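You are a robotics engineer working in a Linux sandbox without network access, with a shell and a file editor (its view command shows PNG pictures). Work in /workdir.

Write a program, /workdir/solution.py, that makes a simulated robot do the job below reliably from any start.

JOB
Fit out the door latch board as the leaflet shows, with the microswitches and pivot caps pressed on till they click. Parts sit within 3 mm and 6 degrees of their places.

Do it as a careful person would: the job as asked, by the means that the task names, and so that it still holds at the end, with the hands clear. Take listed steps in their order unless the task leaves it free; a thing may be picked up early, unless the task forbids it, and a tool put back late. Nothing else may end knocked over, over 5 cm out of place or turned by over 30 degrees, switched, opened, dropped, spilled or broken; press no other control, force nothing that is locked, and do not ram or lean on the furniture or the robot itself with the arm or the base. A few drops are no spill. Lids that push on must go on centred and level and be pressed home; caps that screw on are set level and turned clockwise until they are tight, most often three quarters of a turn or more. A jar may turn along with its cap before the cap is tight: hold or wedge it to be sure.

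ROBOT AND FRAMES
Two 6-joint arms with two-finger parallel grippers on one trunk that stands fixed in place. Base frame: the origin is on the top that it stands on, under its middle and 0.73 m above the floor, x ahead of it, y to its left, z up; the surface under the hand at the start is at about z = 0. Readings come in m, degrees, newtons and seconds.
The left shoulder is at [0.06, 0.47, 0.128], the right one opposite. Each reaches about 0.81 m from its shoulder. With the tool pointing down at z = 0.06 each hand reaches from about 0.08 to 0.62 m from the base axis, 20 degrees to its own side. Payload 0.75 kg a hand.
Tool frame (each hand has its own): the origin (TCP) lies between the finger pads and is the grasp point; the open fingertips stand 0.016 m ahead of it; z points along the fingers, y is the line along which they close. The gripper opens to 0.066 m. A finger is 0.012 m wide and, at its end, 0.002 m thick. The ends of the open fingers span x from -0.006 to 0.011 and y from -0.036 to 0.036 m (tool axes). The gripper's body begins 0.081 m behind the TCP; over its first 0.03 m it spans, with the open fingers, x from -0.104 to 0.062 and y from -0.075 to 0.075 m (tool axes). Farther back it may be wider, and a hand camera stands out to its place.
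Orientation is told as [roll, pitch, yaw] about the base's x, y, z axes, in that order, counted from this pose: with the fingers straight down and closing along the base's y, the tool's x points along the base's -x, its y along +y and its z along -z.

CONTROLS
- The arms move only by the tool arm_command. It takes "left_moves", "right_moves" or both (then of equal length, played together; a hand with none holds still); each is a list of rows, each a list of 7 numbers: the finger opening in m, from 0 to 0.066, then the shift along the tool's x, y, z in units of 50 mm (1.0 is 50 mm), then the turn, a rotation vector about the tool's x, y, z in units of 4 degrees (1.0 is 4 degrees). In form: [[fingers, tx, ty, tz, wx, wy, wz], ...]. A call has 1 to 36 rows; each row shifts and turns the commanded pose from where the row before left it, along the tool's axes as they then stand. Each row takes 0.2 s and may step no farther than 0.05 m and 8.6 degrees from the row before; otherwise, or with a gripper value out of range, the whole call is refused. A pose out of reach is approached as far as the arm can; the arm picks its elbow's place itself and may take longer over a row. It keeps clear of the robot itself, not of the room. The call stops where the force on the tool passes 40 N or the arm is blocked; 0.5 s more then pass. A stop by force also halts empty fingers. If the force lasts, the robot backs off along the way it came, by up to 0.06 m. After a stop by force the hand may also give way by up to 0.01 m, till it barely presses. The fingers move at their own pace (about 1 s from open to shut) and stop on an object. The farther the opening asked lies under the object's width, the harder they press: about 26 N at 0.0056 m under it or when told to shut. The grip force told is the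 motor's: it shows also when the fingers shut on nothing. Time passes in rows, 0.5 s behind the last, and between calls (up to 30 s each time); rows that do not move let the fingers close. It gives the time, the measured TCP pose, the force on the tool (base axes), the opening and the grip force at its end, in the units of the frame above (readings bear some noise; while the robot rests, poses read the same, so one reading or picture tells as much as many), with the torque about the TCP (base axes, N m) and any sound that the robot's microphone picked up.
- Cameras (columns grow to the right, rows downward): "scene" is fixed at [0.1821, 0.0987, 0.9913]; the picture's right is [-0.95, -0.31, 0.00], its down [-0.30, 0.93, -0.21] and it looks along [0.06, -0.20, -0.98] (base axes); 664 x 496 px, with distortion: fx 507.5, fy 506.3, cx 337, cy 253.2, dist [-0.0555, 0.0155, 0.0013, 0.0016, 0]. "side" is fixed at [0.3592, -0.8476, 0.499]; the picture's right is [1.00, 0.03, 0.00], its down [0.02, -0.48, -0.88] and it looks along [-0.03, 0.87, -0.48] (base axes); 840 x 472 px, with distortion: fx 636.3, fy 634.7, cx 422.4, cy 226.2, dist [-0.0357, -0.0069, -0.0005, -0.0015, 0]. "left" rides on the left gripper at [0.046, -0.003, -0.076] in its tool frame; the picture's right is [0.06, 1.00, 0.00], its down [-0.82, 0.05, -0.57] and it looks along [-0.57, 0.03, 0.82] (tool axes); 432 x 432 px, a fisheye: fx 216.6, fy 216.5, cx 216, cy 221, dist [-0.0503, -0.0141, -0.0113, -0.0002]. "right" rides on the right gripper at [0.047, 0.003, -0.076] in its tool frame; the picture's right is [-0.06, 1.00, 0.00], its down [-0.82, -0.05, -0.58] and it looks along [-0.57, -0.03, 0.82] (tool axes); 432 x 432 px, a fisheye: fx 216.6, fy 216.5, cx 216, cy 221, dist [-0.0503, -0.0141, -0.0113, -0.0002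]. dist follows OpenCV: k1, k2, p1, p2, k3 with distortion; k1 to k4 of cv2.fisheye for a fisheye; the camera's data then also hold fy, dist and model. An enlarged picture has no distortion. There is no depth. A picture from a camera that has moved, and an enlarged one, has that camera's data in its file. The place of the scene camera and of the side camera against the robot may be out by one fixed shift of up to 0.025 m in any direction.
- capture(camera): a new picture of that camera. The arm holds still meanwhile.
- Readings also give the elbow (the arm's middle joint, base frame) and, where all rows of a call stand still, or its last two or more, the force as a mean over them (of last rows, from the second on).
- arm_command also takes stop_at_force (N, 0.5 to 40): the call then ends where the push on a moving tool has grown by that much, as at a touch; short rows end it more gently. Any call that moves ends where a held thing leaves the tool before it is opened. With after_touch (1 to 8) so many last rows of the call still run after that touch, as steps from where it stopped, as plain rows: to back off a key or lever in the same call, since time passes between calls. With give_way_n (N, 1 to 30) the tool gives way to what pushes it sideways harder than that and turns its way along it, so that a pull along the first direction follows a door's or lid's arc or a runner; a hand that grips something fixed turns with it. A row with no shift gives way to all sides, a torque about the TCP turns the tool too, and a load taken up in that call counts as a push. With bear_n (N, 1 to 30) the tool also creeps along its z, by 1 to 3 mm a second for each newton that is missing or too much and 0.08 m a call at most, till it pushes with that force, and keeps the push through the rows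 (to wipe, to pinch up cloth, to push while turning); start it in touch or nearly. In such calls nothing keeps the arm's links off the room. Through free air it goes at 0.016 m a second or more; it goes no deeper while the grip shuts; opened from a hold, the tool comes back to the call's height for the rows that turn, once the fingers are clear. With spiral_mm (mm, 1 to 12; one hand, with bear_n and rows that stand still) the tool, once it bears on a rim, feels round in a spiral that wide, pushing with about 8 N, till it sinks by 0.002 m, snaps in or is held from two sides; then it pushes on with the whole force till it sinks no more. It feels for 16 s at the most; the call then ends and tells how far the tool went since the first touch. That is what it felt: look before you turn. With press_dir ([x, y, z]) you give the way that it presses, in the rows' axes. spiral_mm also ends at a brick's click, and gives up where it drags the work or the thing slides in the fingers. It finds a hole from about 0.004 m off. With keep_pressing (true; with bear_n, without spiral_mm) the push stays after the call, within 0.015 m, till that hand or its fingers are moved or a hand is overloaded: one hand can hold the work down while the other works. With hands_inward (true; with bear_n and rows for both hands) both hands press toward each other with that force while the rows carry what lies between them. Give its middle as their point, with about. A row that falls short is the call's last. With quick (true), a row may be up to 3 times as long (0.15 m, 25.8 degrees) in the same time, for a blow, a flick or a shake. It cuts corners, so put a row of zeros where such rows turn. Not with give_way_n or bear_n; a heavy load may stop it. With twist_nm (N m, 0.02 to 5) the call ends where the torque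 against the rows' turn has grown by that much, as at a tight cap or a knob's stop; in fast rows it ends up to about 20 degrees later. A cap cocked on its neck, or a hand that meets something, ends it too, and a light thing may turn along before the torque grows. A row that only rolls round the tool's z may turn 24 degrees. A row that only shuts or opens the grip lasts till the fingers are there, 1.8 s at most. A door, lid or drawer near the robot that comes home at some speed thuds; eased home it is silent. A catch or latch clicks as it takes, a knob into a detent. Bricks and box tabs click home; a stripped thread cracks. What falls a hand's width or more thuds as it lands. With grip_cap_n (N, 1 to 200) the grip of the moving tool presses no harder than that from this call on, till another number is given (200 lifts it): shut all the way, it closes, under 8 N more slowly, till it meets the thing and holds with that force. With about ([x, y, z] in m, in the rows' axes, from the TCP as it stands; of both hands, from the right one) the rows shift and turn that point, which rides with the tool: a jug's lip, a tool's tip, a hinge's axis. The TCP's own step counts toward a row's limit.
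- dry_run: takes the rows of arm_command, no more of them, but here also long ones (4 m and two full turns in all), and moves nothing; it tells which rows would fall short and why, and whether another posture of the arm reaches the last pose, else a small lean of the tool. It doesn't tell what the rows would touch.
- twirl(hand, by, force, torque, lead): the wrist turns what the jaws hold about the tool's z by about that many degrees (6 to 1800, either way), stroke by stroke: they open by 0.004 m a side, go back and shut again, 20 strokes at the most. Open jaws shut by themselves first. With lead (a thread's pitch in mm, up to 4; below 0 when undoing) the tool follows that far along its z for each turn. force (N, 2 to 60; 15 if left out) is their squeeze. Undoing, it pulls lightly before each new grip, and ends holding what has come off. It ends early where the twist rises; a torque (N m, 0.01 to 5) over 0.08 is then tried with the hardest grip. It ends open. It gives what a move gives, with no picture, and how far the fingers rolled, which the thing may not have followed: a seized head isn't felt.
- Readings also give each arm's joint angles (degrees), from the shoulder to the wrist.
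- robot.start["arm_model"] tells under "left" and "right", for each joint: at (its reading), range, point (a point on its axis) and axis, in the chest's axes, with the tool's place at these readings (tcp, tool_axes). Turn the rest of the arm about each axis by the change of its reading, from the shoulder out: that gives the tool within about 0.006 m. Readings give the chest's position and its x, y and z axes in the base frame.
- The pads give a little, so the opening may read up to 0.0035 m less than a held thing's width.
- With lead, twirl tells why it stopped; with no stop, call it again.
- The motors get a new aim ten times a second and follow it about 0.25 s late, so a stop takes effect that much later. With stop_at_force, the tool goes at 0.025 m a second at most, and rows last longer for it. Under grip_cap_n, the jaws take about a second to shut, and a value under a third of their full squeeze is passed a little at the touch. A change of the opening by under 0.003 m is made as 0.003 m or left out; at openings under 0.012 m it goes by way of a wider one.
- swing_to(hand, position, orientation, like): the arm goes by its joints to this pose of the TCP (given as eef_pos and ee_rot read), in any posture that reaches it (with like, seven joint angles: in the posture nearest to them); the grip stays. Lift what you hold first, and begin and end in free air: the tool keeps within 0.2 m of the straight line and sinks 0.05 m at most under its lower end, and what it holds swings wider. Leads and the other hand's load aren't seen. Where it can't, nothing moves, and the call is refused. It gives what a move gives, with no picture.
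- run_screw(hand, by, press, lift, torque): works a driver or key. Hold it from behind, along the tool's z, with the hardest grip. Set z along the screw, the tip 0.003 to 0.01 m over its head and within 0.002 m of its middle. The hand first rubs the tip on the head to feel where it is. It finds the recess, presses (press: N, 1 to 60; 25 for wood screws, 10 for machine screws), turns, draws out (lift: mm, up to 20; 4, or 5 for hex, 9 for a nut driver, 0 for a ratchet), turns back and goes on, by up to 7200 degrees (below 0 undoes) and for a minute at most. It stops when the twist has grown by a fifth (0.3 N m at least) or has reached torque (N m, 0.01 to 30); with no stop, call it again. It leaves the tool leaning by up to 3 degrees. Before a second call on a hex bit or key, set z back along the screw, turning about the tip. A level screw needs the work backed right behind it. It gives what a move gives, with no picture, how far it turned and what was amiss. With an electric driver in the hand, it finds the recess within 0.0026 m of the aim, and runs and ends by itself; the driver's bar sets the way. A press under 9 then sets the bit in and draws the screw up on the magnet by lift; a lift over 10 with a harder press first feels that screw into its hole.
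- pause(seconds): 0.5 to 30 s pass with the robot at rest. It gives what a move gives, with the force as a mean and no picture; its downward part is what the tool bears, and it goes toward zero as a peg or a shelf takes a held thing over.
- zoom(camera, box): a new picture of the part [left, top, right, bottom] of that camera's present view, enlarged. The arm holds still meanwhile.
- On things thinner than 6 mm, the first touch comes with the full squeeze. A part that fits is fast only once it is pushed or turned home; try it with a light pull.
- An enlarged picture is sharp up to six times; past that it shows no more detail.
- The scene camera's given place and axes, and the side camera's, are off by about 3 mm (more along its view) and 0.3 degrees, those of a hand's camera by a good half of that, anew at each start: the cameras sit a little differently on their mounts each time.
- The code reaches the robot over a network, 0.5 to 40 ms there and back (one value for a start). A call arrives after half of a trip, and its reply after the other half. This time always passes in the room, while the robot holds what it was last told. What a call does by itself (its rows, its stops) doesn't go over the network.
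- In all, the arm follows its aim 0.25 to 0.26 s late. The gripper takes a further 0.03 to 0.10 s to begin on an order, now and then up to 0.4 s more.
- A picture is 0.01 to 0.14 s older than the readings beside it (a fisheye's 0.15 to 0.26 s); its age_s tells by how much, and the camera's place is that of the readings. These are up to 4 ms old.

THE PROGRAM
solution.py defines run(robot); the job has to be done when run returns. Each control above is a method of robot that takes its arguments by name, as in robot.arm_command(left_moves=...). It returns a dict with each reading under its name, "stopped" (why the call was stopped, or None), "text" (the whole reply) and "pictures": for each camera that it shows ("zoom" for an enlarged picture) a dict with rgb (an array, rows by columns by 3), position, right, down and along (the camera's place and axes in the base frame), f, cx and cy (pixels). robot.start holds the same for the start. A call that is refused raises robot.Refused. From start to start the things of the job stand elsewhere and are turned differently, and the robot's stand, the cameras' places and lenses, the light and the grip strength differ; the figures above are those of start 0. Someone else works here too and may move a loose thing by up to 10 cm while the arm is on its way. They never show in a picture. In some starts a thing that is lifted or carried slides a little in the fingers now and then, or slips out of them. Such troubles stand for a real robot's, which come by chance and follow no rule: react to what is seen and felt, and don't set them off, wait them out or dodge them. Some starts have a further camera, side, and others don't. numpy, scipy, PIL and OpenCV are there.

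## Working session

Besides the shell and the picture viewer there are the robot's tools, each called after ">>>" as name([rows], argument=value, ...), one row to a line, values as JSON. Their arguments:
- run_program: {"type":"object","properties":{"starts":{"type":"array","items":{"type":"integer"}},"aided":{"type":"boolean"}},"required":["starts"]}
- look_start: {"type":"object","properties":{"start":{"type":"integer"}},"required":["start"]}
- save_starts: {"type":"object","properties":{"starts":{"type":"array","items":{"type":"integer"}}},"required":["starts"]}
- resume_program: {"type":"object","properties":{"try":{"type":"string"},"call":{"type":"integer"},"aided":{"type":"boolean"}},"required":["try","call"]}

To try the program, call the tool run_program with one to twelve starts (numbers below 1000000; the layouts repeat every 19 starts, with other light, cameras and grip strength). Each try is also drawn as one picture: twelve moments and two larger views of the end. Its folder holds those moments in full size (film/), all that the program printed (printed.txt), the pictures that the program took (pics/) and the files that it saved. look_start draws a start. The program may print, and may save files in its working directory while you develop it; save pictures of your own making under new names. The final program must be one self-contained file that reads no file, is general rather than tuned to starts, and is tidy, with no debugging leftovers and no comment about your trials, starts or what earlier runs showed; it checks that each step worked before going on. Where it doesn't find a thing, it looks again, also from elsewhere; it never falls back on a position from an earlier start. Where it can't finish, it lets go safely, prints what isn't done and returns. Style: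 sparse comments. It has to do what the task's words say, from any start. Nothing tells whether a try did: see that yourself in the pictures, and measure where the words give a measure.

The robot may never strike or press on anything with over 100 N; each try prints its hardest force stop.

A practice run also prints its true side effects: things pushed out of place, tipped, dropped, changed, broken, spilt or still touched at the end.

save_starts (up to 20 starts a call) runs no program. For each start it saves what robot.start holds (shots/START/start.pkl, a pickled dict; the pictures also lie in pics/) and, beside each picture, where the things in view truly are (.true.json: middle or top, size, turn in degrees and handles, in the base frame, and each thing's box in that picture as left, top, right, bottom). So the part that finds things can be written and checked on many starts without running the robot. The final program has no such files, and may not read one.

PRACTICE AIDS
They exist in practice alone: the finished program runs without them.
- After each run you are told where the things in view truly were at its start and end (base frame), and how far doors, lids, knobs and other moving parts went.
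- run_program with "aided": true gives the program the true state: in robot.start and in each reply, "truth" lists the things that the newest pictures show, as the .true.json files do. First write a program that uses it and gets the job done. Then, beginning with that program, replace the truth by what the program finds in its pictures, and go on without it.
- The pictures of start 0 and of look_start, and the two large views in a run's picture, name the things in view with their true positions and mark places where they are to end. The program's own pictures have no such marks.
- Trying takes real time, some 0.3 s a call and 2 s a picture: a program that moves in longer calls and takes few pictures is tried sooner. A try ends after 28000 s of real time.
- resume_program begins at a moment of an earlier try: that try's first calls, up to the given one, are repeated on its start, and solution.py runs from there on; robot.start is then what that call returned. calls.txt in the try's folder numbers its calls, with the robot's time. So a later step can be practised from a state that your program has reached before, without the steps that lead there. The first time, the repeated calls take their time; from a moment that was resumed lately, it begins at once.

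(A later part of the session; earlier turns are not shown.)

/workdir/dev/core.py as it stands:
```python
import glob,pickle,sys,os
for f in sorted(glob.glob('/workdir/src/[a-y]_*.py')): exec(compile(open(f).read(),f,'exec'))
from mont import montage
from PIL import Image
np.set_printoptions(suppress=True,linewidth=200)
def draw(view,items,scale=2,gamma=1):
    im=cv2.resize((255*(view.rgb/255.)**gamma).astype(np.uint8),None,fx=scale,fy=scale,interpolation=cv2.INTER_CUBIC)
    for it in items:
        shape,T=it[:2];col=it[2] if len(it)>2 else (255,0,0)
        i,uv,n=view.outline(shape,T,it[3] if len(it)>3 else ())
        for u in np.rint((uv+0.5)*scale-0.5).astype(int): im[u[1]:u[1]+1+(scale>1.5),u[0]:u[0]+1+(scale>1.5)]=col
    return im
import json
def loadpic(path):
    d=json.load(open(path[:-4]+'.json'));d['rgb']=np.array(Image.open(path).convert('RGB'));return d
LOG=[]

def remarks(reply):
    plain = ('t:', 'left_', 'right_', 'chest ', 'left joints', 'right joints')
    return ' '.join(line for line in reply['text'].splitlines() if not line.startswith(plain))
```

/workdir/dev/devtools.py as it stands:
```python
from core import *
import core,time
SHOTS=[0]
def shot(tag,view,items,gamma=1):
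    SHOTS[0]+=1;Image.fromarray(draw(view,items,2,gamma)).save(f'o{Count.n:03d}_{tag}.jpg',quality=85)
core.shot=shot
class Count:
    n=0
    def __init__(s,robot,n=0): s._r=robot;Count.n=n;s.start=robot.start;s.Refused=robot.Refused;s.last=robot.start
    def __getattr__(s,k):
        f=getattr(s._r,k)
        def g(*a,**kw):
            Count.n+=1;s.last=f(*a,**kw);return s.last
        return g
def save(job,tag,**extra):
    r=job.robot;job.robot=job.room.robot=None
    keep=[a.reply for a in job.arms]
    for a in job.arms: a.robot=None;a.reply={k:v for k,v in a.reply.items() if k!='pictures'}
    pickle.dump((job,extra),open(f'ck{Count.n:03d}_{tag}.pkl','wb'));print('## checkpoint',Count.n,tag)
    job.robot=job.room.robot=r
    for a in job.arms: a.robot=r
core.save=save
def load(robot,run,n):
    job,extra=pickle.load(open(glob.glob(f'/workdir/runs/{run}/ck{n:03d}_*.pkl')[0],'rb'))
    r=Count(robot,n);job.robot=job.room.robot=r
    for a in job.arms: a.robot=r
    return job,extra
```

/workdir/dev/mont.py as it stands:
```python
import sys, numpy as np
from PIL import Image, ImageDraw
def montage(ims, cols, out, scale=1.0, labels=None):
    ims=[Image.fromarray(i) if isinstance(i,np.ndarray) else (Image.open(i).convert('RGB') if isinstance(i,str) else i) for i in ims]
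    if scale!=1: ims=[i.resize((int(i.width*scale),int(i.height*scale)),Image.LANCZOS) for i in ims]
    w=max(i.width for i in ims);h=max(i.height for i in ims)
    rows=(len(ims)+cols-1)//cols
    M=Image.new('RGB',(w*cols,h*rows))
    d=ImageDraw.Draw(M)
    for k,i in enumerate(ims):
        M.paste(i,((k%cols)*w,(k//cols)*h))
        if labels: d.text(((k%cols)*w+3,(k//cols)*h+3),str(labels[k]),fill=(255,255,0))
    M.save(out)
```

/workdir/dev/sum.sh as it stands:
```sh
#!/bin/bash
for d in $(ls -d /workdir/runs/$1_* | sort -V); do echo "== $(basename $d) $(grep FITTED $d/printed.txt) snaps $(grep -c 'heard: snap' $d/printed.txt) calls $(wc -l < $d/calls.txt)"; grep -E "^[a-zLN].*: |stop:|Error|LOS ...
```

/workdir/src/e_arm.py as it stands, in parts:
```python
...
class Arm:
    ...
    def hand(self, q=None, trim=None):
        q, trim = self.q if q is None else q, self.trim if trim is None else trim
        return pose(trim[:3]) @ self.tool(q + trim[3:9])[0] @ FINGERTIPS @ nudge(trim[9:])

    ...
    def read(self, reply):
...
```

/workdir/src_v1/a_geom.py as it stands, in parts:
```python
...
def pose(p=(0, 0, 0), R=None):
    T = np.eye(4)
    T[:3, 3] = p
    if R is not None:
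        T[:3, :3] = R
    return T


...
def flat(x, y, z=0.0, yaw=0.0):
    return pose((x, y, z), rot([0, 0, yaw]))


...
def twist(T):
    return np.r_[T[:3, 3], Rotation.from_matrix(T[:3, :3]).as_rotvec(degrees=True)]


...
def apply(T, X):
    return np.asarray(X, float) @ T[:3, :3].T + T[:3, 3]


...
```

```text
truly, at the start (base frame, m): orange latch lever middle [0.258, -0.278, 0.007], turned 157.0 degrees; yellow latch lever middle [0.231, -0.039, 0.007], turned -133.0 degrees; grey microswitch middle [0.467, 0.036, 0.006], turned 35.0 degrees; red microswitch middle [0.196, -0.122, 0.006], turned -101.0 degrees; blue microswitch middle [0.438, 0.114, 0.006], turned -114.0 degrees; pivot cap middle [0.293, -0.047, 0.006], turned -10.0 degrees; pivot cap middle [0.329, -0.232, 0.006], turned -93.0 degrees; fan wheel middle [0.374, 0.331, 0.024], turned -90.0 degrees; terminal cover middle [0.259, 0.34, 0.007], turned -90.0 degrees; leaflet middle [0.629, -0.059, 0.133], turned -83.0 degrees; diode carton middle [0.639, -0.39, 0.025], turned -99.0 degrees; orange thrust collar middle [0.259, 0.395, 0.004], turned -90.0 degrees; thumb nut middle [0.389, 0.43, 0.01], turned -90.0 degrees; fuse carton middle [0.639, 0.29, 0.018], turned -84.0 degrees; blue spacer middle [0.259, 0.44, 0.01], turned -90.0 degrees; gold bearing strap middle [0.324, 0.46, 0.006], turned -95.0 degrees
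truly, at the end (base frame, m): orange latch lever middle [0.351, 0.033, 0.023], turned -90.0 degrees; yellow latch lever middle [0.351, -0.09, 0.023], turned -90.0 degrees; grey microswitch middle [0.378, 0.043, 0.025], turned -90.0 degrees; red microswitch middle [0.36, -0.043, 0.025], turned -90.0 degrees; blue microswitch middle [0.378, -0.119, 0.025], turned -90.0 degrees; pivot cap middle [0.345, -0.082, 0.037], turned -95.0 degrees; pivot cap middle [0.345, 0.01, 0.037], turned -180.0 degrees; blue spacer middle [0.259, 0.44, 0.01], turned -90.0 degrees; orange thrust collar middle [0.259, 0.395, 0.004], turned -90.0 degrees; blue spacer middle [0.259, 0.485, 0.01], turned -90.0 degrees; terminal cover middle [0.259, 0.34, 0.007], turned -90.0 degrees; gold bearing strap middle [0.324, 0.46, 0.006], turned -95.0 degrees; fan wheel middle [0.374, 0.331, 0.024], turned -90.0 degrees; thumb nut middle [0.389, 0.485, 0.01], turned -90.0 degrees; fan bracket middle [0.354, 0.61, 0.049], turned -90.0 degrees; stator middle [0.358, 0.769, 0.015], turned -94.0 degrees
 1.4 9.5 F1)(2.0 -0.5 2.9 F-0)(-1.8 1.3 3.2 F1)(-1.1 0.3 2.1 F1)(-0.1 -0.6 1.0 F2)(0.4 -0.4 -1.9 F1)(0.4 -0.4 -2.3 F2)(0.7 -0.5 -2.7 F0)
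    heard: snap 600.9
   press (4.5 F0)(2.7 F3)(1.6 F9)(1.4 F13)(1.4 F17)(1.3 F19)(1.1 F22)(0.1 F24) True [-4.9 -7.5 23.8]
   board 0.88 [-0.25 -0.08 -0.07 -0.03  0.03 -0.04]
   check 0.74 [ 0.3 -0.1  0.3 -0.  -0.5  0. ]
The latch board is fitted out.
FITTED 7 
....................................................................................................................................................................................................................................................................................................................................................................................................................................................................................................................................................................................................................................................................................................................................................................................................................................................................................................................................................................................................................................................................................................................................................................................................................................................................................................................................................................................................................................................................................................................................................................................................................................................................................................................................................................................................................................................................................................................................................................................................................................................................................................................................................................................

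start 16: the program ran to its end; ended at 656 s after 614 calls; force stops 0; side effects: none; picture: runs/020_start16/film.png
truly, at the start (base frame, m): orange latch lever middle [0.109, -0.326, 0.007], turned 110.0 degrees; yellow latch lever middle [0.262, 0.136, 0.007], turned 89.0 degrees; grey microswitch middle [0.214, -0.026, 0.006], turned 13.0 degrees; red microswitch middle [0.451, -0.404, 0.006], turned 100.0 degrees; blue microswitch middle [0.378, 0.144, 0.006], turned 126.0 degrees; pivot cap middle [0.222, -0.068, 0.006], turned 166.0 degrees; pivot cap middle [0.319, -0.374, 0.006], turned -142.0 degrees; thumb nut middle [0.389, 0.435, 0.01], turned -90.0 degrees; fan bracket middle [0.354, 0.56, 0.049], turned -90.0 degrees; thumb nut middle [0.389, 0.38, 0.01], turned -90.0 degrees; gold bearing strap middle [0.324, 0.41, 0.006], turned -95.0 degrees; blue spacer middle [0.259, 0.435, 0.01], turned -90.0 degrees; blue spacer middle [0.259, 0.39, 0.01], turned -90.0 degrees; fan wheel middle [0.374, 0.281, 0.024], turned -90.0 degrees; leaflet middle [0.627, 0.56, 0.133], turned -90.0 degrees; orange thrust collar middle [0.259, 0.345, 0.004], turned -90.0 degrees
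truly, at the end (base frame, m): orange latch lever middle [0.351, -0.016, 0.023], turned -90.0 degrees; yellow latch lever middle [0.351, -0.139, 0.023], turned -90.0 degrees; grey microswitch middle [0.378, -0.007, 0.025], turned -90.0 degrees; red microswitch middle [0.36, -0.093, 0.025], turned -90.0 degrees; blue microswitch middle [0.379, -0.169, 0.025], turned -90.0 degrees; pivot cap middle [0.345, -0.132, 0.037], turned 76.0 degrees; pivot cap middle [0.345, -0.04, 0.037], turned 126.0 degrees; blue spacer middle [0.259, 0.435, 0.01], turned -90.0 degrees; blue spacer middle [0.259, 0.39, 0.01], turned -90.0 degrees; orange thrust collar middle [0.259, 0.345, 0.004], turned -90.0 degrees; gold bearing strap middle [0.324, 0.41, 0.006], turned -95.0 degrees; terminal cover middle [0.259, 0.29, 0.007], turned -90.0 degrees; thumb nut middle [0.389, 0.38, 0.01], turned -90.0 degrees; fan bracket middle [0.354, 0.56, 0.049], turned -90.0 degrees; fan wheel middle [0.374, 0.281, 0.024], turned -90.0 degrees; stator middle [0.358, 0.719, 0.015], turned -94.0 degrees
 -1.7 0.9 F1)(-0.3 2.4 0.2 F7)(0.7 1.6 -0.0 F0)(-0.2 1.3 0.1 F6)(-0.5 1.2 0.1 F5)(-0.5 1.2 0.0 F6)(0.7 -0.4 -1.3 F0)(0.3 -0.6 -1.6 F2)(-0.3 -0.6 -2.6 F3)
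    heard: snap 642.2
   press (4.6 F3)(2.0 F7)(1.8 F14)(1.7 F16)(1.6 F19)(0.3 F23) True [-2.9 -5.7 22.9]
   board 0.89 [ 0.11 -0.    0.19 -0.01  0.07 -0.04]
   check 0.86 [ 0.4 -0.1  0.3  0.1 -0.5 -0. ]
The latch board is fitted out.
FITTED 7 
....................................................................................................................................................................................................................................................................................................................................................................................................................................................................................................................................................................................................................................................................................................................................................................................................................................................................................................................................................................................................................................................................................................................................................................................................................................................................................................................................................................................................................................................................................................................................................................................................................................................................................................................................................................................................................................................................................................................................................................................................................................................................................................................................................................................

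start 17: the program ran to its end; ended at 691 s after 631 calls; force stops 0; side effects: none; picture: runs/020_start17/film.png
truly, at the start (base frame, m): orange latch lever middle [0.296, -0.268, 0.007], turned -66.0 degrees; yellow latch lever middle [0.279, 0.137, 0.007], turned -137.0 degrees; grey microswitch middle [0.258, 0.037, 0.006], turned -10.0 degrees; red microswitch middle [0.47, 0.016, 0.006], turned 30.0 degrees; blue microswitch middle [0.17, 0.118, 0.006], turned 140.0 degrees; pivot cap middle [0.488, -0.226, 0.006], turned -16.0 degrees; pivot cap middle [0.173, -0.058, 0.006], turned -1.0 degrees; fan wheel middle [0.374, 0.331, 0.024], turned -90.0 degrees; terminal cover middle [0.259, 0.34, 0.007], turned -90.0 degrees; orange thrust collar middle [0.259, 0.395, 0.004], turned -90.0 degrees; leaflet middle [0.656, 0.0, 0.133], turned -87.0 degrees; thumb nut middle [0.389, 0.43, 0.01], turned -90.0 degrees; blue spacer middle [0.259, 0.44, 0.01], turned -90.0 degrees; gold bearing strap middle [0.324, 0.46, 0.006], turned -95.0 degrees; fuse carton middle [0.639, 0.29, 0.018], turned -84.0 degrees; thumb nut middle [0.389, 0.485, 0.01], turned -90.0 degrees
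truly, at the end (base frame, m): orange latch lever middle [0.351, 0.033, 0.023], turned -90.0 degrees; yellow latch lever middle [0.352, -0.089, 0.023], turned -90.0 degrees; grey microswitch middle [0.378, 0.043, 0.025], turned -90.0 degrees; red microswitch middle [0.36, -0.044, 0.025], turned -90.0 degrees; blue microswitch middle [0.379, -0.119, 0.025], turned -90.0 degrees; pivot cap middle [0.345, 0.01, 0.037], turned -110.0 degrees; pivot cap middle [0.345, -0.082, 0.037], turned -95.0 degrees; blue spacer middle [0.259, 0.44, 0.01], turned -90.0 degrees; blue spacer middle [0.259, 0.485, 0.01], turned -90.0 degrees; orange thrust collar middle [0.259, 0.395, 0.004], turned -90.0 degrees; terminal cover middle [0.259, 0.34, 0.007], turned -90.0 degrees; gold bearing strap middle [0.324, 0.46, 0.006], turned -95.0 degrees; fan wheel middle [0.374, 0.331, 0.024], turned -90.0 degrees; thumb nut middle [0.389, 0.43, 0.01], turned -90.0 degrees; thumb nut middle [0.389, 0.485, 0.01], turned -90.0 degrees; fan bracket middle [0.354, 0.61, 0.049], turned -90.0 degrees
d (4.3 -4.0 18.2 F0)(-0.8 -0.1 13.8 F0)(-3.1 1.7 13.0 F2)(-0.5 0.2 8.0 F0)(1.1 1.1 5.0 F2)(0.8 1.2 3.8 F2)(-0.1 -0.2 2.1 F1)(-0.5 -0.2 0.9 F3)(0.2 -0.5 -1.4 F2)(-0.0 0.2 -3.5 F2)
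    heard: snap 677.7
   press (3.7 F2)(1.8 F5)(1.6 F12)(0.7 F13) True [-4.5 -5.5 12.8]
   board 0.9 [0.01 0.17 0.32 0.12 0.1  0.04]
   check 0.82 [ 0.3 -0.1  0.7  0.  -0.6 -0. ]
The latch board is fitted out.
FITTED 7 
....................................................................................................................................................................................................................................................................................................................................................................................................................................................................................................................................................................................................................................................................................................................................................................................................................................................................................................................................................................................................................................................................................................................................................................................................................................................................................................................................................................................................................................................................................................................................................................................................................................................................................................................................................................................................................................................................................................................................................................................................................................................................................................................................................................................

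start 18: the program ran to its end; ended at 707 s after 643 calls; force stops 0; side effects: none; picture: runs/020_start18/film.png
truly, at the start (base frame, m): orange latch lever middle [0.275, -0.115, 0.007], turned -16.0 degrees; yellow latch lever middle [0.117, 0.218, 0.007], turned 16.0 degrees; grey microswitch middle [0.217, 0.05, 0.006], turned 29.0 degrees; red microswitch middle [0.094, 0.017, 0.006], turned -60.0 degrees; blue microswitch middle [0.425, 0.324, 0.006], turned 132.0 degrees; pivot cap middle [0.502, -0.067, 0.006], turned 52.0 degrees; pivot cap middle [0.304, -0.2, 0.006], turned -54.0 degrees; fan wheel middle [0.374, 0.431, 0.024], turned -90.0 degrees; terminal cover middle [0.259, 0.44, 0.007], turned -90.0 degrees; leaflet middle [0.673, 0.08, 0.133], turned -92.0 degrees; orange thrust collar middle [0.259, 0.495, 0.004], turned -90.0 degrees; thumb nut middle [0.389, 0.53, 0.01], turned -90.0 degrees; fuse carton middle [0.639, 0.39, 0.018], turned -84.0 degrees; blue spacer middle [0.259, 0.54, 0.01], turned -90.0 degrees; diode carton middle [0.639, -0.29, 0.025], turned -99.0 degrees; gold bearing strap middle [0.324, 0.56, 0.006], turned -95.0 degrees
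truly, at the end (base frame, m): orange latch lever middle [0.351, 0.134, 0.023], turned -90.0 degrees; yellow latch lever middle [0.351, 0.011, 0.023], turned -90.0 degrees; grey microswitch middle [0.378, 0.143, 0.025], turned -90.0 degrees; red microswitch middle [0.36, 0.056, 0.025], turned -90.0 degrees; blue microswitch middle [0.379, -0.019, 0.025], turned -90.0 degrees; pivot cap middle [0.345, 0.11, 0.037], turned -37.0 degrees; pivot cap middle [0.345, 0.018, 0.037], turned -144.0 degrees; terminal cover middle [0.259, 0.44, 0.007], turned -90.0 degrees; orange thrust collar middle [0.259, 0.495, 0.004], turned -90.0 degrees; blue spacer middle [0.259, 0.54, 0.01], turned -90.0 degrees; fan wheel middle [0.374, 0.431, 0.024], turned -90.0 degrees; blue spacer middle [0.259, 0.585, 0.01], turned -90.0 degrees; gold bearing strap middle [0.324, 0.56, 0.006], turned -95.0 degrees; thumb nut middle [0.389, 0.53, 0.01], turned -90.0 degrees; thumb nut middle [0.389, 0.585, 0.01], turned -90.0 degrees; new mica cover middle [0.389, -0.685, 0.006], turned -86.0 degrees
ad (-2.5 -0.7 19.2 F2)(-0.6 -0.5 15.3 F2)(0.2 -1.9 11.9 F2)(0.9 -1.5 4.5 F2)(1.0 -1.4 2.9 F2)(1.4 0.8 2.1 F0)(-0.1 -0.1 -4.1 F1)
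    heard: snap 691.0
   press (3.1 F1)(3.0 F1)(1.6 F6)(1.5 F10)(1.5 F8)(1.5 F14)(1.4 F16)(1.3 F14)(0.7 F19) True [-2.5 -3.4 18.6]
   board 0.88 [ 0.17  0.38  0.28 -0.1  -0.03 -0.02]
   check 0.73 [ 0.  -0.3  0.4  0.2 -0.8 -0. ]
The latch board is fitted out.
FITTED 7 
....................................................................................................................................................................................................................................................................................................................................................................................................................................................................................................................................................................................................................................................................................................................................................................................................................................................................................................................................................................................................................................................................................................................................................................................................................................................................................................................................................................................................................................................................................................................................................................................................................................................................................................................................................................................................................................................................................................................................................................................................................................................................................................................................................................................

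start 1023: the program ran to its end; ended at 645 s after 594 calls; force stops 0; side effects: none; picture: runs/020_start1023/film.png
truly, at the start (base frame, m): orange latch lever middle [0.109, -0.326, 0.007], turned 110.0 degrees; yellow latch lever middle [0.262, 0.136, 0.007], turned 89.0 degrees; grey microswitch middle [0.214, -0.026, 0.006], turned 13.0 degrees; red microswitch middle [0.451, -0.404, 0.006], turned 100.0 degrees; blue microswitch middle [0.378, 0.144, 0.006], turned 126.0 degrees; pivot cap middle [0.222, -0.068, 0.006], turned 166.0 degrees; pivot cap middle [0.319, -0.374, 0.006], turned -142.0 degrees; thumb nut middle [0.389, 0.435, 0.01], turned -90.0 degrees; fan bracket middle [0.354, 0.56, 0.049], turned -90.0 degrees; thumb nut middle [0.389, 0.38, 0.01], turned -90.0 degrees; gold bearing strap middle [0.324, 0.41, 0.006], turned -95.0 degrees; blue spacer middle [0.259, 0.435, 0.01], turned -90.0 degrees; blue spacer middle [0.259, 0.39, 0.01], turned -90.0 degrees; fan wheel middle [0.374, 0.281, 0.024], turned -90.0 degrees; leaflet middle [0.627, 0.56, 0.133], turned -90.0 degrees; orange thrust collar middle [0.259, 0.345, 0.004], turned -90.0 degrees
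truly, at the end (base frame, m): orange latch lever middle [0.351, -0.016, 0.023], turned -90.0 degrees; yellow latch lever middle [0.352, -0.139, 0.023], turned -91.0 degrees; grey microswitch middle [0.379, -0.007, 0.025], turned -90.0 degrees; red microswitch middle [0.36, -0.093, 0.025], turned -90.0 degrees; blue microswitch middle [0.379, -0.169, 0.025], turned -90.0 degrees; pivot cap middle [0.345, -0.132, 0.037], turned 59.0 degrees; pivot cap middle [0.345, -0.04, 0.037], turned 125.0 degrees; blue spacer middle [0.259, 0.435, 0.01], turned -90.0 degrees; blue spacer middle [0.259, 0.39, 0.01], turned -90.0 degrees; orange thrust collar middle [0.259, 0.345, 0.004], turned -90.0 degrees; gold bearing strap middle [0.324, 0.41, 0.006], turned -95.0 degrees; terminal cover middle [0.259, 0.29, 0.007], turned -90.0 degrees; thumb nut middle [0.389, 0.435, 0.01], turned -90.0 degrees; fan bracket middle [0.354, 0.56, 0.049], turned -90.0 degrees; thumb nut middle [0.389, 0.38, 0.01], turned -90.0 degrees; fan wheel middle [0.374, 0.281, 0.024], turned -90.0 degrees
1 F16)(0.9 F19)(-0.1 F20)(-2.2 F21) False [-4.5 -4.4 21.3]
   board 0.9 [-0.05 -0.13  0.02  0.02 -0.02  0.05]
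   check 0.9 [ 0.2 -0.1  1.5  0.2 -0.5 -0. ]
    heard: snap 631.6
   press (3.2 F1)(2.4 F6)(2.3 F11)(2.2 F15)(1.8 F18)(0.5 F20) True [-2.4 -4.6 20.1]
   board 0.9 [ 0.08 -0.07  0.03 -0.01  0.02  0.  ]
   check 0.88 [ 0.2 -0.2  0.4  0.2 -0.5  0. ]
The latch board is fitted out.
FITTED 7 
....................................................................................................................................................................................................................................................................................................................................................................................................................................................................................................................................................................................................................................................................................................................................................................................................................................................................................................................................................................................................................................................................................................................................................................................................................................................................................................................................................................................................................................................................................................................................................................................................................................................................................................................................................................................................................................................................................................................................................................................................................................................................................................................................................................................

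start 1036: the program ran to its end; ended at 546 s after 524 calls; force stops 0; side effects: none; picture: runs/020_start1036/film.png
truly, at the start (base frame, m): orange latch lever middle [0.205, -0.209, 0.007], turned -66.0 degrees; yellow latch lever middle [0.234, -0.09, 0.007], turned -129.0 degrees; grey microswitch middle [0.105, 0.087, 0.006], turned -135.0 degrees; red microswitch middle [0.22, 0.054, 0.006], turned 41.0 degrees; blue microswitch middle [0.396, 0.093, 0.006], turned -32.0 degrees; pivot cap middle [0.421, -0.381, 0.006], turned -20.0 degrees; pivot cap middle [0.349, -0.32, 0.006], turned -84.0 degrees; leaflet middle [0.556, -0.066, 0.133], turned -93.0 degrees; fan wheel middle [0.324, 0.281, 0.024], turned -90.0 degrees; diode carton middle [0.589, -0.44, 0.025], turned -99.0 degrees; terminal cover middle [0.209, 0.29, 0.007], turned -90.0 degrees; orange thrust collar middle [0.209, 0.345, 0.004], turned -90.0 degrees; coupler carton middle [0.579, -0.57, 0.03], turned -87.0 degrees; foot carton middle [0.689, -0.43, 0.025], turned -86.0 degrees; thumb nut middle [0.339, 0.38, 0.01], turned -90.0 degrees; fuse carton middle [0.589, 0.24, 0.018], turned -84.0 degrees
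truly, at the end (base frame, m): orange latch lever middle [0.302, -0.016, 0.023], turned -90.0 degrees; yellow latch lever middle [0.301, -0.14, 0.023], turned -91.0 degrees; grey microswitch middle [0.328, -0.007, 0.025], turned -90.0 degrees; red microswitch middle [0.31, -0.093, 0.025], turned -90.0 degrees; blue microswitch middle [0.328, -0.169, 0.025], turned -90.0 degrees; pivot cap middle [0.295, -0.04, 0.037], turned -118.0 degrees; pivot cap middle [0.295, -0.132, 0.037], turned -165.0 degrees; blue spacer middle [0.209, 0.435, 0.01], turned -90.0 degrees; blue spacer middle [0.209, 0.39, 0.01], turned -90.0 degrees; gold bearing strap middle [0.274, 0.41, 0.006], turned -95.0 degrees; orange thrust collar middle [0.209, 0.345, 0.004], turned -90.0 degrees; thumb nut middle [0.339, 0.435, 0.01], turned -90.0 degrees; thumb nut middle [0.339, 0.38, 0.01], turned -90.0 degrees; terminal cover middle [0.209, 0.29, 0.007], turned -90.0 degrees; fan wheel middle [0.324, 0.281, 0.024], turned -90.0 degrees; fan bracket middle [0.304, 0.56, 0.049], turned -90.0 degrees
F-0)(0.1 1.0 14.1 F1)(-2.6 1.9 12.2 F-0)(-2.4 1.8 10.4 F2)(-1.1 0.1 5.9 F2)(0.8 0.3 3.0 F3)(0.6 0.0 1.4 F2)(-0.7 -0.9 -0.5 F3)(-0.4 0.2 -2.3 F2)(-0.5 0.3 -3.8 F2)
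    heard: snap 531.9
   press (3.4 F2)(1.6 F8)(1.4 F14)(1.3 F18)(0.3 F22) True [-4.3 -6.3 21.6]
   board 0.89 [-0.1  -0.24 -0.04 -0.06  0.05 -0.05]
   check 0.77 [ 0.3 -0.1  0.4 -0.3 -0.4  0. ]
The latch board is fitted out.
FITTED 7 
....................................................................................................................................................................................................................................................................................................................................................................................................................................................................................................................................................................................................................................................................................................................................................................................................................................................................................................................................................................................................................................................................................................................................................................................................................................................................................................................................................................................................................................................................................................................................................................................................................................................................................................................................................................................................................................................................................................................................................................................................................................................................................................................................................................................

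start 1000: the program ran to its end; ended at 496 s after 432 calls; force stops 9, the hardest at 44 N; side effects: none; picture: runs/020_start1000/film.png
truly, at the start (base frame, m): orange latch lever middle [0.141, -0.077, 0.007], turned -157.0 degrees; yellow latch lever middle [0.444, 0.067, 0.007], turned 59.0 degrees; grey microswitch middle [0.152, 0.263, 0.006], turned -98.0 degrees; red microswitch middle [0.38, 0.001, 0.006], turned 3.0 degrees; blue microswitch middle [0.42, -0.063, 0.006], turned 36.0 degrees; pivot cap middle [0.206, 0.087, 0.006], turned 99.0 degrees; pivot cap middle [0.47, -0.157, 0.006], turned 165.0 degrees; fan wheel middle [0.324, 0.381, 0.024], turned -90.0 degrees; leaflet middle [0.61, 0.024, 0.133], turned -91.0 degrees; terminal cover middle [0.209, 0.39, 0.007], turned -90.0 degrees; diode carton middle [0.589, -0.34, 0.025], turned -99.0 degrees; fuse carton middle [0.589, 0.34, 0.018], turned -84.0 degrees; orange thrust collar middle [0.209, 0.445, 0.004], turned -90.0 degrees; thumb nut middle [0.339, 0.48, 0.01], turned -90.0 degrees; blue spacer middle [0.209, 0.49, 0.01], turned -90.0 degrees; gold bearing strap middle [0.274, 0.51, 0.006], turned -95.0 degrees
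truly, at the end (base frame, m): orange latch lever middle [0.141, -0.077, 0.007], turned -157.0 degrees; yellow latch lever middle [0.444, 0.067, 0.007], turned 59.0 degrees; grey microswitch middle [0.328, 0.093, 0.025], turned -90.0 degrees; red microswitch middle [0.38, 0.001, 0.006], turned 3.0 degrees; blue microswitch middle [0.42, -0.063, 0.006], turned 36.0 degrees; pivot cap middle [0.206, 0.087, 0.006], turned 99.0 degrees; pivot cap middle [0.47, -0.157, 0.006], turned 165.0 degrees; blue spacer middle [0.209, 0.49, 0.01], turned -90.0 degrees; orange thrust collar middle [0.209, 0.445, 0.004], turned -90.0 degrees; terminal cover middle [0.209, 0.39, 0.007], turned -90.0 degrees; blue spacer middle [0.209, 0.535, 0.01], turned -90.0 degrees; fan wheel middle [0.324, 0.381, 0.024], turned -90.0 degrees; gold bearing strap middle [0.274, 0.51, 0.006], turned -95.0 degrees; thumb nut middle [0.339, 0.48, 0.01], turned -90.0 degrees; fan bracket middle [0.304, 0.66, 0.049], turned -90.0 degrees; new mica cover middle [0.339, -0.735, 0.006], turned -86.0 degrees
 | stops so far: 9, the hardest at 44 N stopped in row 2 (right hand): the force on the tool passed its limit at 44 N (the readings are from after the stop); the commanded pose is now the measured one 482.7
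red microswitch: the arm was stopped
## checkpoint 423 setback
Not done: red microswitch, blue microswitch, orange latch lever, yellow latch lever, first pivot cap, second pivot cap
FITTED 1 
....................................................................................................................................................................................................................................................................................................................................................................................................................................................................................................................................................................................................................................................................................................................................................................................................................................................................................................................................................................................................................................................................................................................................................................................................................................................................................................................................................................................................................................................................................................................................................................................................................................................................................................................................................................................................................................................................................................................................................................................................................................................................................................................................................................................
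```

```bash
cd /workdir && dev/sum.sh 020 120 4; grep -v "find\|cal " runs/020_start12/printed.txt | sed -n 22,50p | cut -c1-260; ls runs/020_start12 | head -40
```

```text
== 020_start1 FITTED 7  snaps 5 calls 578
      1 blue microswitch: it is not where it was
== 020_start3 FITTED 7  snaps 5 calls 576
      1 grey microswitch: it is not where it was
== 020_start6 FITTED 7  snaps 5 calls 512
      1 orange latch lever: it is not where it was
== 020_start12 FITTED 1  snaps 1 calls 444
      1    stop: stopped in row 2 (right hand): the force on the tool passed its limit at 41 N (the readings are from after the 
      1 red microswitch: the arm was stopped
      1    stop: stopped in row 2 (right hand): the force on the tool passed its limit at 41 N (the readings are from after the 
      1 red microswitch: the arm was stopped
== 020_start14 FITTED 7  snaps 5 calls 593
== 020_start15 FITTED 7  snaps 5 calls 578
== 020_start16 FITTED 7  snaps 5 calls 614
      1 blue microswitch: it is not where it was
      1 blue microswitch: the hand does not get down to its place
== 020_start17 FITTED 7  snaps 5 calls 631
      1 red microswitch: it is not where it was
== 020_start18 FITTED 7  snaps 5 calls 643
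== 020_start1000 FITTED 1  snaps 1 calls 432
      1    stop: stopped in row 2 (right hand): the force on the tool passed its limit at 44 N (the readings are from after the 
      1 red microswitch: the arm was stopped
      1 red microswitch: the hand does not get down to its place
      1    stop: stopped in row 2 (right hand): the force on the tool passed its limit at 40 N (the readings are from after the 
== 020_start1023 FITTED 7  snaps 5 calls 594
      1 red microswitch: it is not where it was
== 020_start1036 FITTED 7  snaps 5 calls 524
      1 blue microswitch: it is not where it was
   lying 0.92 [-0.   0.3  2.2 -0.   0.   0.4]
   lying 0.92 [ 0.1 -0.  -0.3 -0.   0.   0. ]
   stop: stopped in row 2 (right hand): the force on the tool passed its limit at 41 N (the readings are from after the stop); the commanded pose is now the measured one | stops so far: 1, the hardest at 41 N stopped in row 2 (right hand): the force on the too
red microswitch: the arm was stopped
## checkpoint 155 setback
red microswitch [385.  18.  93.] right direct 8.0 lean 0
   lying 0.92 [ 0.   0.4  2.3 -0.  -0.   0.4]
   lying 0.9 [-0.1 -0.1 -0.5 -0.   0.  -0.1]
   stop: stopped in row 2 (right hand): the force on the tool passed its limit at 41 N (the readings are from after the stop); the commanded pose is now the measured one | stops so far: 2, the hardest at 41 N stopped in row 2 (right hand): the force on the too
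red microswitch: the arm was stopped
## checkpoint 186 setback
red microswitch [385.  18.  93.] right direct 8.0 lean 0
   lying 0.93 [ 0.2  0.3  2.5 -0.  -0.   0.4]
   lying 0.91 [-0.1 -0.1 -0.6 -0.   0.  -0. ]
   stop: stopped in row 2 (right hand): the force on the tool passed its limit at 40 N (the readings are from after the stop); the commanded pose is now the measured one | stops so far: 3, the hardest at 41 N stopped in row 2 (right hand): the force on the too
red microswitch: the arm was stopped
## checkpoint 220 setback
red microswitch [385.  18.  93.] right direct 8.0 lean 0
   lying 0.92 [ 0.1  0.1  2.1 -0.  -0.   0.4]
   lying 0.93 [-0.1  0.1 -0.1 -0.   0.   0. ]
   stop: stopped in row 2 (right hand): the force on the tool passed its limit at 43 N (the readings are from after the stop); the commanded pose is now the measured one | stops so far: 4, the hardest at 43 N stopped in row 2 (right hand): the force on the too
red microswitch: the arm was stopped
## checkpoint 251 setback
red microswitch [385.  18.  93.] right direct 8.0 lean 0
   lying 0.93 [ 0.   0.3  2.1 -0.  -0.   0.4]
   lying 0.92 [ 0.2  0.1 -0.  -0.  -0.  -0. ]
   stop: stopped in row 2 (right hand): the force on the tool passed its limit at 47 N (the readings are from after the stop); the commanded pose is now the measured one | stops so far: 5, the hardest at 47 N stopped in row 2 (right hand): the force on the too
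red microswitch: the arm was stopped
## checkpoint 282 setback
calls.txt
ck083_cal.pkl
ck108_hover.pkl
ck155_setback.pkl
ck186_setback.pkl
ck220_setback.pkl
ck251_setback.pkl
ck282_setback.pkl
ck312_setback.pkl
ck341_setback.pkl
ck370_setback.pkl
ck404_setback.pkl
ck434_setback.pkl
end.txt
film
film.png
log.pkl
o087_lying.jpg
o090_lying.jpg
o098_held.jpg
o106_held.jpg
o108_board.jpg
o133_board.jpg
o134_check.jpg
o140_lying.jpg
o142_lying.jpg
o173_lying.jpg
o176_lying.jpg
o204_lying.jpg
o207_lying.jpg
o238_lying.jpg
o241_lying.jpg
o269_lying.jpg
o272_lying.jpg
o300_lying.jpg
o302_lying.jpg
o330_lying.jpg
o333_lying.jpg
o359_lying.jpg
o361_lying.jpg
```

```bash
cd /workdir && python -c "
from PIL import Image
a=[Image.open('runs/020_start12/'+f).resize((600,600)) for f in ('o140_lying.jpg','o142_lying.jpg')]
im=Image.new('RGB',(1200,600));im.paste(a[0],(0,0));im.paste(a[1],(600,0));im.save('v/a.png')"; grep -B3 -A12 "blue microswitch: it is not" runs/020_start16/printed.txt | cut -c1-200; grep -h find runs/020_start*/printed.txt | awk '{q=0; for(i=1;i<=NF;i++) if($i=="True"||$i=="False"){print $2,$3,$(i-1),$i}}' | sort | uniq -c | awk '{k=$2" "$3" "$5; a[k]=a[k]" "$4"x"$1} END{for(k in a) print k":"a[k]}' | sort
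```

```text
blue microswitch [372. 148. 126.] left relay 4.0 lean 0
   lying 0.93 [-1.7  1.   1.3 -0.  -0.   0. ]
   lying 0.19 [ -1.3   9.1  -1.1  -0.   -0.  174.4]
blue microswitch: it is not where it was
## checkpoint 195 setback
   find blue microswitch [438. 130.] 0.93 True [-5.  6.]
blue microswitch [435. 131. 132.] left relay 6.7 lean 12
   lying 0.92 [-1.9  0.8  1.1 -0.  -0.   0.1]
   lying 0.9 [-0.8  0.6 -1.4  0.   0.  -0. ]
   at grip [-0.3 -0.2  0.2 -0.1 -0.3 -0.1] [-0.4 -1.1  2.3]
   gap 16.8 
   held 0.92 [ 1.2  0.   1.   0.  -0.1  0.4] gap 16.8
   held 0.93 [ 0.   0.  -0.   0.1 -0.   0.1] gap 16.8
blue microswitch: the hand does not get down to its place
## checkpoint 246 setback
   held 0.93 [ 0.1 -0.   0.1 -0.4 -0.4 -0. ] gap 16.8
blue microswitch True: 0.82x2 0.83x1 0.86x1 0.88x1 0.89x1 0.91x2 0.93x2 0.94x3 0.95x1 0.96x1 0.97x1
first pivot True: 0.36x1 0.38x1 0.87x1 0.88x2 0.91x2 0.92x2 0.93x1 0.94x2 0.95x1 0.97x1
grey microswitch True: 0.8x1 0.84x2 0.86x1 0.88x2 0.9x2 0.92x2 0.93x1 0.95x1 0.96x1
orange latch False: 0.22x3 0.23x1 0.24x2 0.25x3 0.28x2 0.31x2 0.32x2 0.35x1 0.36x4 0.39x1 0.4x1 0.41x2 0.42x5 0.43x1 0.44x3 0.47x1 0.57x1
orange latch True: 0.69x1 0.7x2 0.73x1 0.74x1 0.79x1 0.82x3 0.83x2 0.87x1 0.9x1
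red microswitch False: 0.26x3 0.27x2 0.28x2 0.3x2
red microswitch True: 0.2x1 0.25x1 0.26x1 0.28x4 0.29x2 0.3x2 0.31x1 0.33x1 0.36x1 0.37x2 0.38x4 0.39x2 0.4x1 0.87x10 0.88x1 0.93x3 0.94x1 0.95x3 0.96x11 0.97x2 0.98x1
second pivot True: 0.34x1 0.38x1 0.9x1 0.93x3 0.94x3 0.95x1 0.96x3 0.99x1
yellow latch False: 0.22x1 0.23x1 0.25x1 0.27x1 0.3x1 0.31x1 0.33x1 0.36x2 0.37x1 0.4x1 0.43x1 0.51x1 0.56x1
yellow latch True: 0.18x2 0.22x1 0.38x2 0.39x1 0.41x2 0.43x2 0.49x1 0.66x1 0.71x1 0.73x1 0.77x1 0.79x2 0.8x1 0.81x1 0.82x1 0.83x1 0.85x1 0.86x1
```

View /workdir/v/a.png

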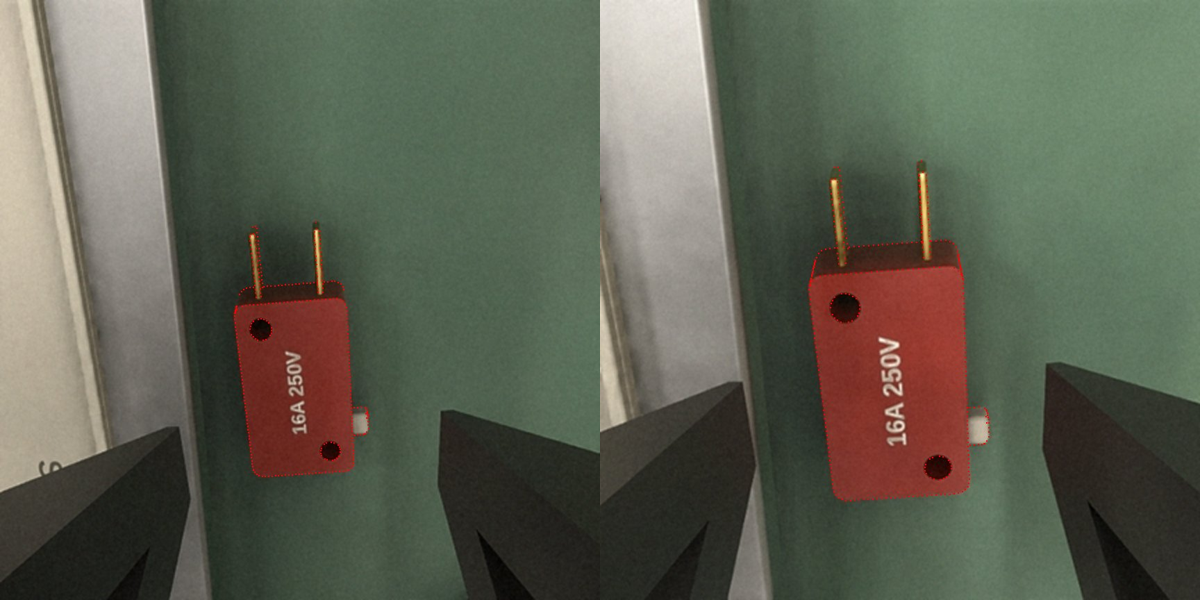

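```bash
cd /workdir && cat > dev/t25.py <<'EOF'
from core import *
from devtools import *
import re
SH={'orange latch lever':ORANGE,'yellow latch lever':YELLOW,'pivot cap':CAP}
def place(name,c,yaw):
    sh=SH.get(name,SWITCH);off=180 if name=='red microswitch' else 90
    off=90 if name=='red microswitch' else 0
    return sh,flat(c[0]*1000,c[1]*1000,0,yaw+off)@pose(-sh.centre*(1,1,0))
BX={10:300,12:300}
for s in range(19):
    th={}
    for cam in('scene','side','left','right'):
        f=f'/workdir/shots/{s}/pics/000_{cam}.true.json'
        if os.path.exists(f):
            for t in json.load(open(f))['things']: th[(t['name'],tuple(t['centre']))]=t
    fan=[t for t in th.values() if t['name']=='fan wheel'][0]['centre']
    B=flat(fan[0]*1000-15,fan[1]*1000-360,0,-90)
    P=[(t['name'],)+place(t['name'],t['centre'],t['yaw']) for t in th.values() if t['name'] in SH or 'micros' in t['name']]
    X=[apply(T,sh.points[::3])[:,:2] for _,sh,T in P]
    gb=[norm(np.maximum(np.abs(apply(inv(B),np.c_[x,np.zeros(len(x))])[:,:2])-(139,51),0),axis=1).min() for x in X]
    gp=[min(norm(x[:,None]-y,axis=2).min() for y in X if y is not x) for x in X]
    print(s,B[:2,3].round(),'board',np.sort(gb).round()[:3],'parts',np.sort(gp).round()[:4:2])
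L=pickle.load(open('/workdir/runs/020_start16/log.pkl','rb'))
job,x=pickle.load(open('/workdir/runs/020_start16/ck246_setback.pkl','rb'))
a=job.arms[0]
t=float(open('/workdir/runs/020_start16/calls.txt').read().splitlines()[245].split()[1])
for l in L:
    if t-19<l[5]<t+1: print(l[0],twist(a.hand(l[2])).round(1),twist(a.hand(l[1]))[:3].round(1),l[3],l[2].round())
EOF
cd dev && OMP_NUM_THREADS=1 python t25.py
```

```text
0 [359. -79.] board [38. 56. 71.] parts [103. 113.]
1 [359.  71.] board [25. 26. 29.] parts [31. 55.]
2 [359.  71.] board [43. 51. 58.] parts [30. 31.]
3 [359.  21.] board [26. 29. 34.] parts [29. 52.]
4 [309. -29.] board [25. 31. 42.] parts [33. 92.]
5 [359.  21.] board [30. 33. 52.] parts [48. 53.]
6 [359. -29.] board [22. 40. 47.] parts [32. 48.]
7 [309. -29.] board [37. 45. 58.] parts [46. 61.]
8 [359. -29.] board [14. 34. 59.] parts [35. 51.]
9 [359.  71.] board [16. 30. 60.] parts [58. 80.]
10 [309. -79.] board [ 6. 20. 37.] parts [66. 79.]
11 [309.  21.] board [39. 42. 44.] parts [ 71. 128.]
12 [309.  21.] board [ 9. 38. 45.] parts [44. 50.]
13 [359. -29.] board [23. 31. 35.] parts [59. 81.]
14 [359.  21.] board [17. 53. 55.] parts [33. 59.]
15 [359. -29.] board [ 8. 16. 35.] parts [46. 52.]
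16 [359. -79.] board [57. 62. 74.] parts [26. 88.]
17 [359. -29.] board [29. 30. 44.] parts [60. 67.]
18 [359.  71.] board [53. 72. 85.] parts [58. 86.]
left [156.5   6.7  60.   -3.8 -10.4 -47.8] [157.7   0.3  70. ] [-0.5  6.9 -0.9] [79. 22. 89. -4. 60. 33.]
left [157.5  -6.1  29.   -5.8 -11.3 -47.1] [159.1  -7.   33.1] [ 0.1 -1.   2.7] [79. 26. 90. -4. 54. 34.]
left [157.1   1.6  19.8  -4.9 -11.  -47.4] [159.3  -0.9  27.1] [ 1.2 -3.2  1.2] [79. 26. 92. -5. 53. 34.]
left [157.1  -0.5  16.6  -5.2 -11.1 -47.5] [159.9  -2.3  21.1] [0.5 0.4 1.1] [79. 26. 92. -5. 52. 34.]
left [157.1  -0.1  11.   -5.2 -11.2 -47.7] [160.5  -1.6  15.1] [-0.7 -0.7  2.9] [79. 27. 92. -5. 51. 34.]
left [157.3   0.6   5.8  -5.2 -11.2 -47.2] [161.   -1.2   9.1] [ 0.2 -0.9  1.4] [79. 27. 93. -5. 50. 35.]
left [157.6   0.9   3.1  -5.  -11.2 -47.3] [161.5  -1.6   4.5] [-1.9  5.2  6.6] [79. 27. 93. -5. 50. 35.]
left [157.6   1.    3.   -4.9 -11.2 -47.4] [161.6  -2.2   2.7] [-3.3  9.2 11. ] [79. 27. 93. -5. 50. 35.]
left [157.5   0.7   3.1  -5.  -11.  -47.4] [161.7  -2.9   0.9] [-3.8 10.8 11.9] [79. 27. 93. -5. 50. 35.]
left [157.6   0.6   3.   -5.  -11.  -47.4] [161.9  -3.4  -1. ] [-3.1 10.4 17. ] [79. 27. 93. -5. 50. 35.]
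left [157.6   0.5   3.   -5.  -11.  -47.4] [162.   -3.7  -2.7] [-3.9 10.6 18.7] [79. 27. 93. -5. 50. 35.]
left [157.4   0.4   2.9  -5.1 -11.  -47.4] [162.1  -3.9  -4.5] [-5.1 13.2 21.3] [79. 28. 93. -5. 50. 35.]
left [157.6  -0.1   2.9  -5.2 -11.1 -47.5] [162.3  -3.9  -6.1] [-4.9 15.5 22.1] [79. 28. 93. -5. 50. 35.]
left [158.1  -1.5   3.2  -5.5 -11.4 -47.6] [162.4  -3.5  -7.8] [-3.2 11.4 25.5] [79. 27. 93. -5. 49. 35.]
left [158.3  -1.9   3.1  -5.6 -11.5 -47.6] [162.   -1.7  -9.8] [-3.5  8.6 24.6] [79. 27. 93. -5. 49. 35.]
left [158.4  -2.1   3.2  -5.7 -11.6 -47.6] [161.4   0.5 -11.6] [-2.8  8.9 23.4] [79. 27. 93. -5. 49. 35.]
left [158.4  -2.1   3.2  -5.6 -11.7 -47.2] [160.7   2.9 -13.5] [-2.7  9.4 23.1] [79. 27. 93. -5. 49. 35.]
left [158.7  -2.5   3.   -5.4 -11.5 -47.2] [159.9   5.4 -15.4] [-2.6  5.8 20.7] [79. 28. 92. -5. 49. 35.]
```

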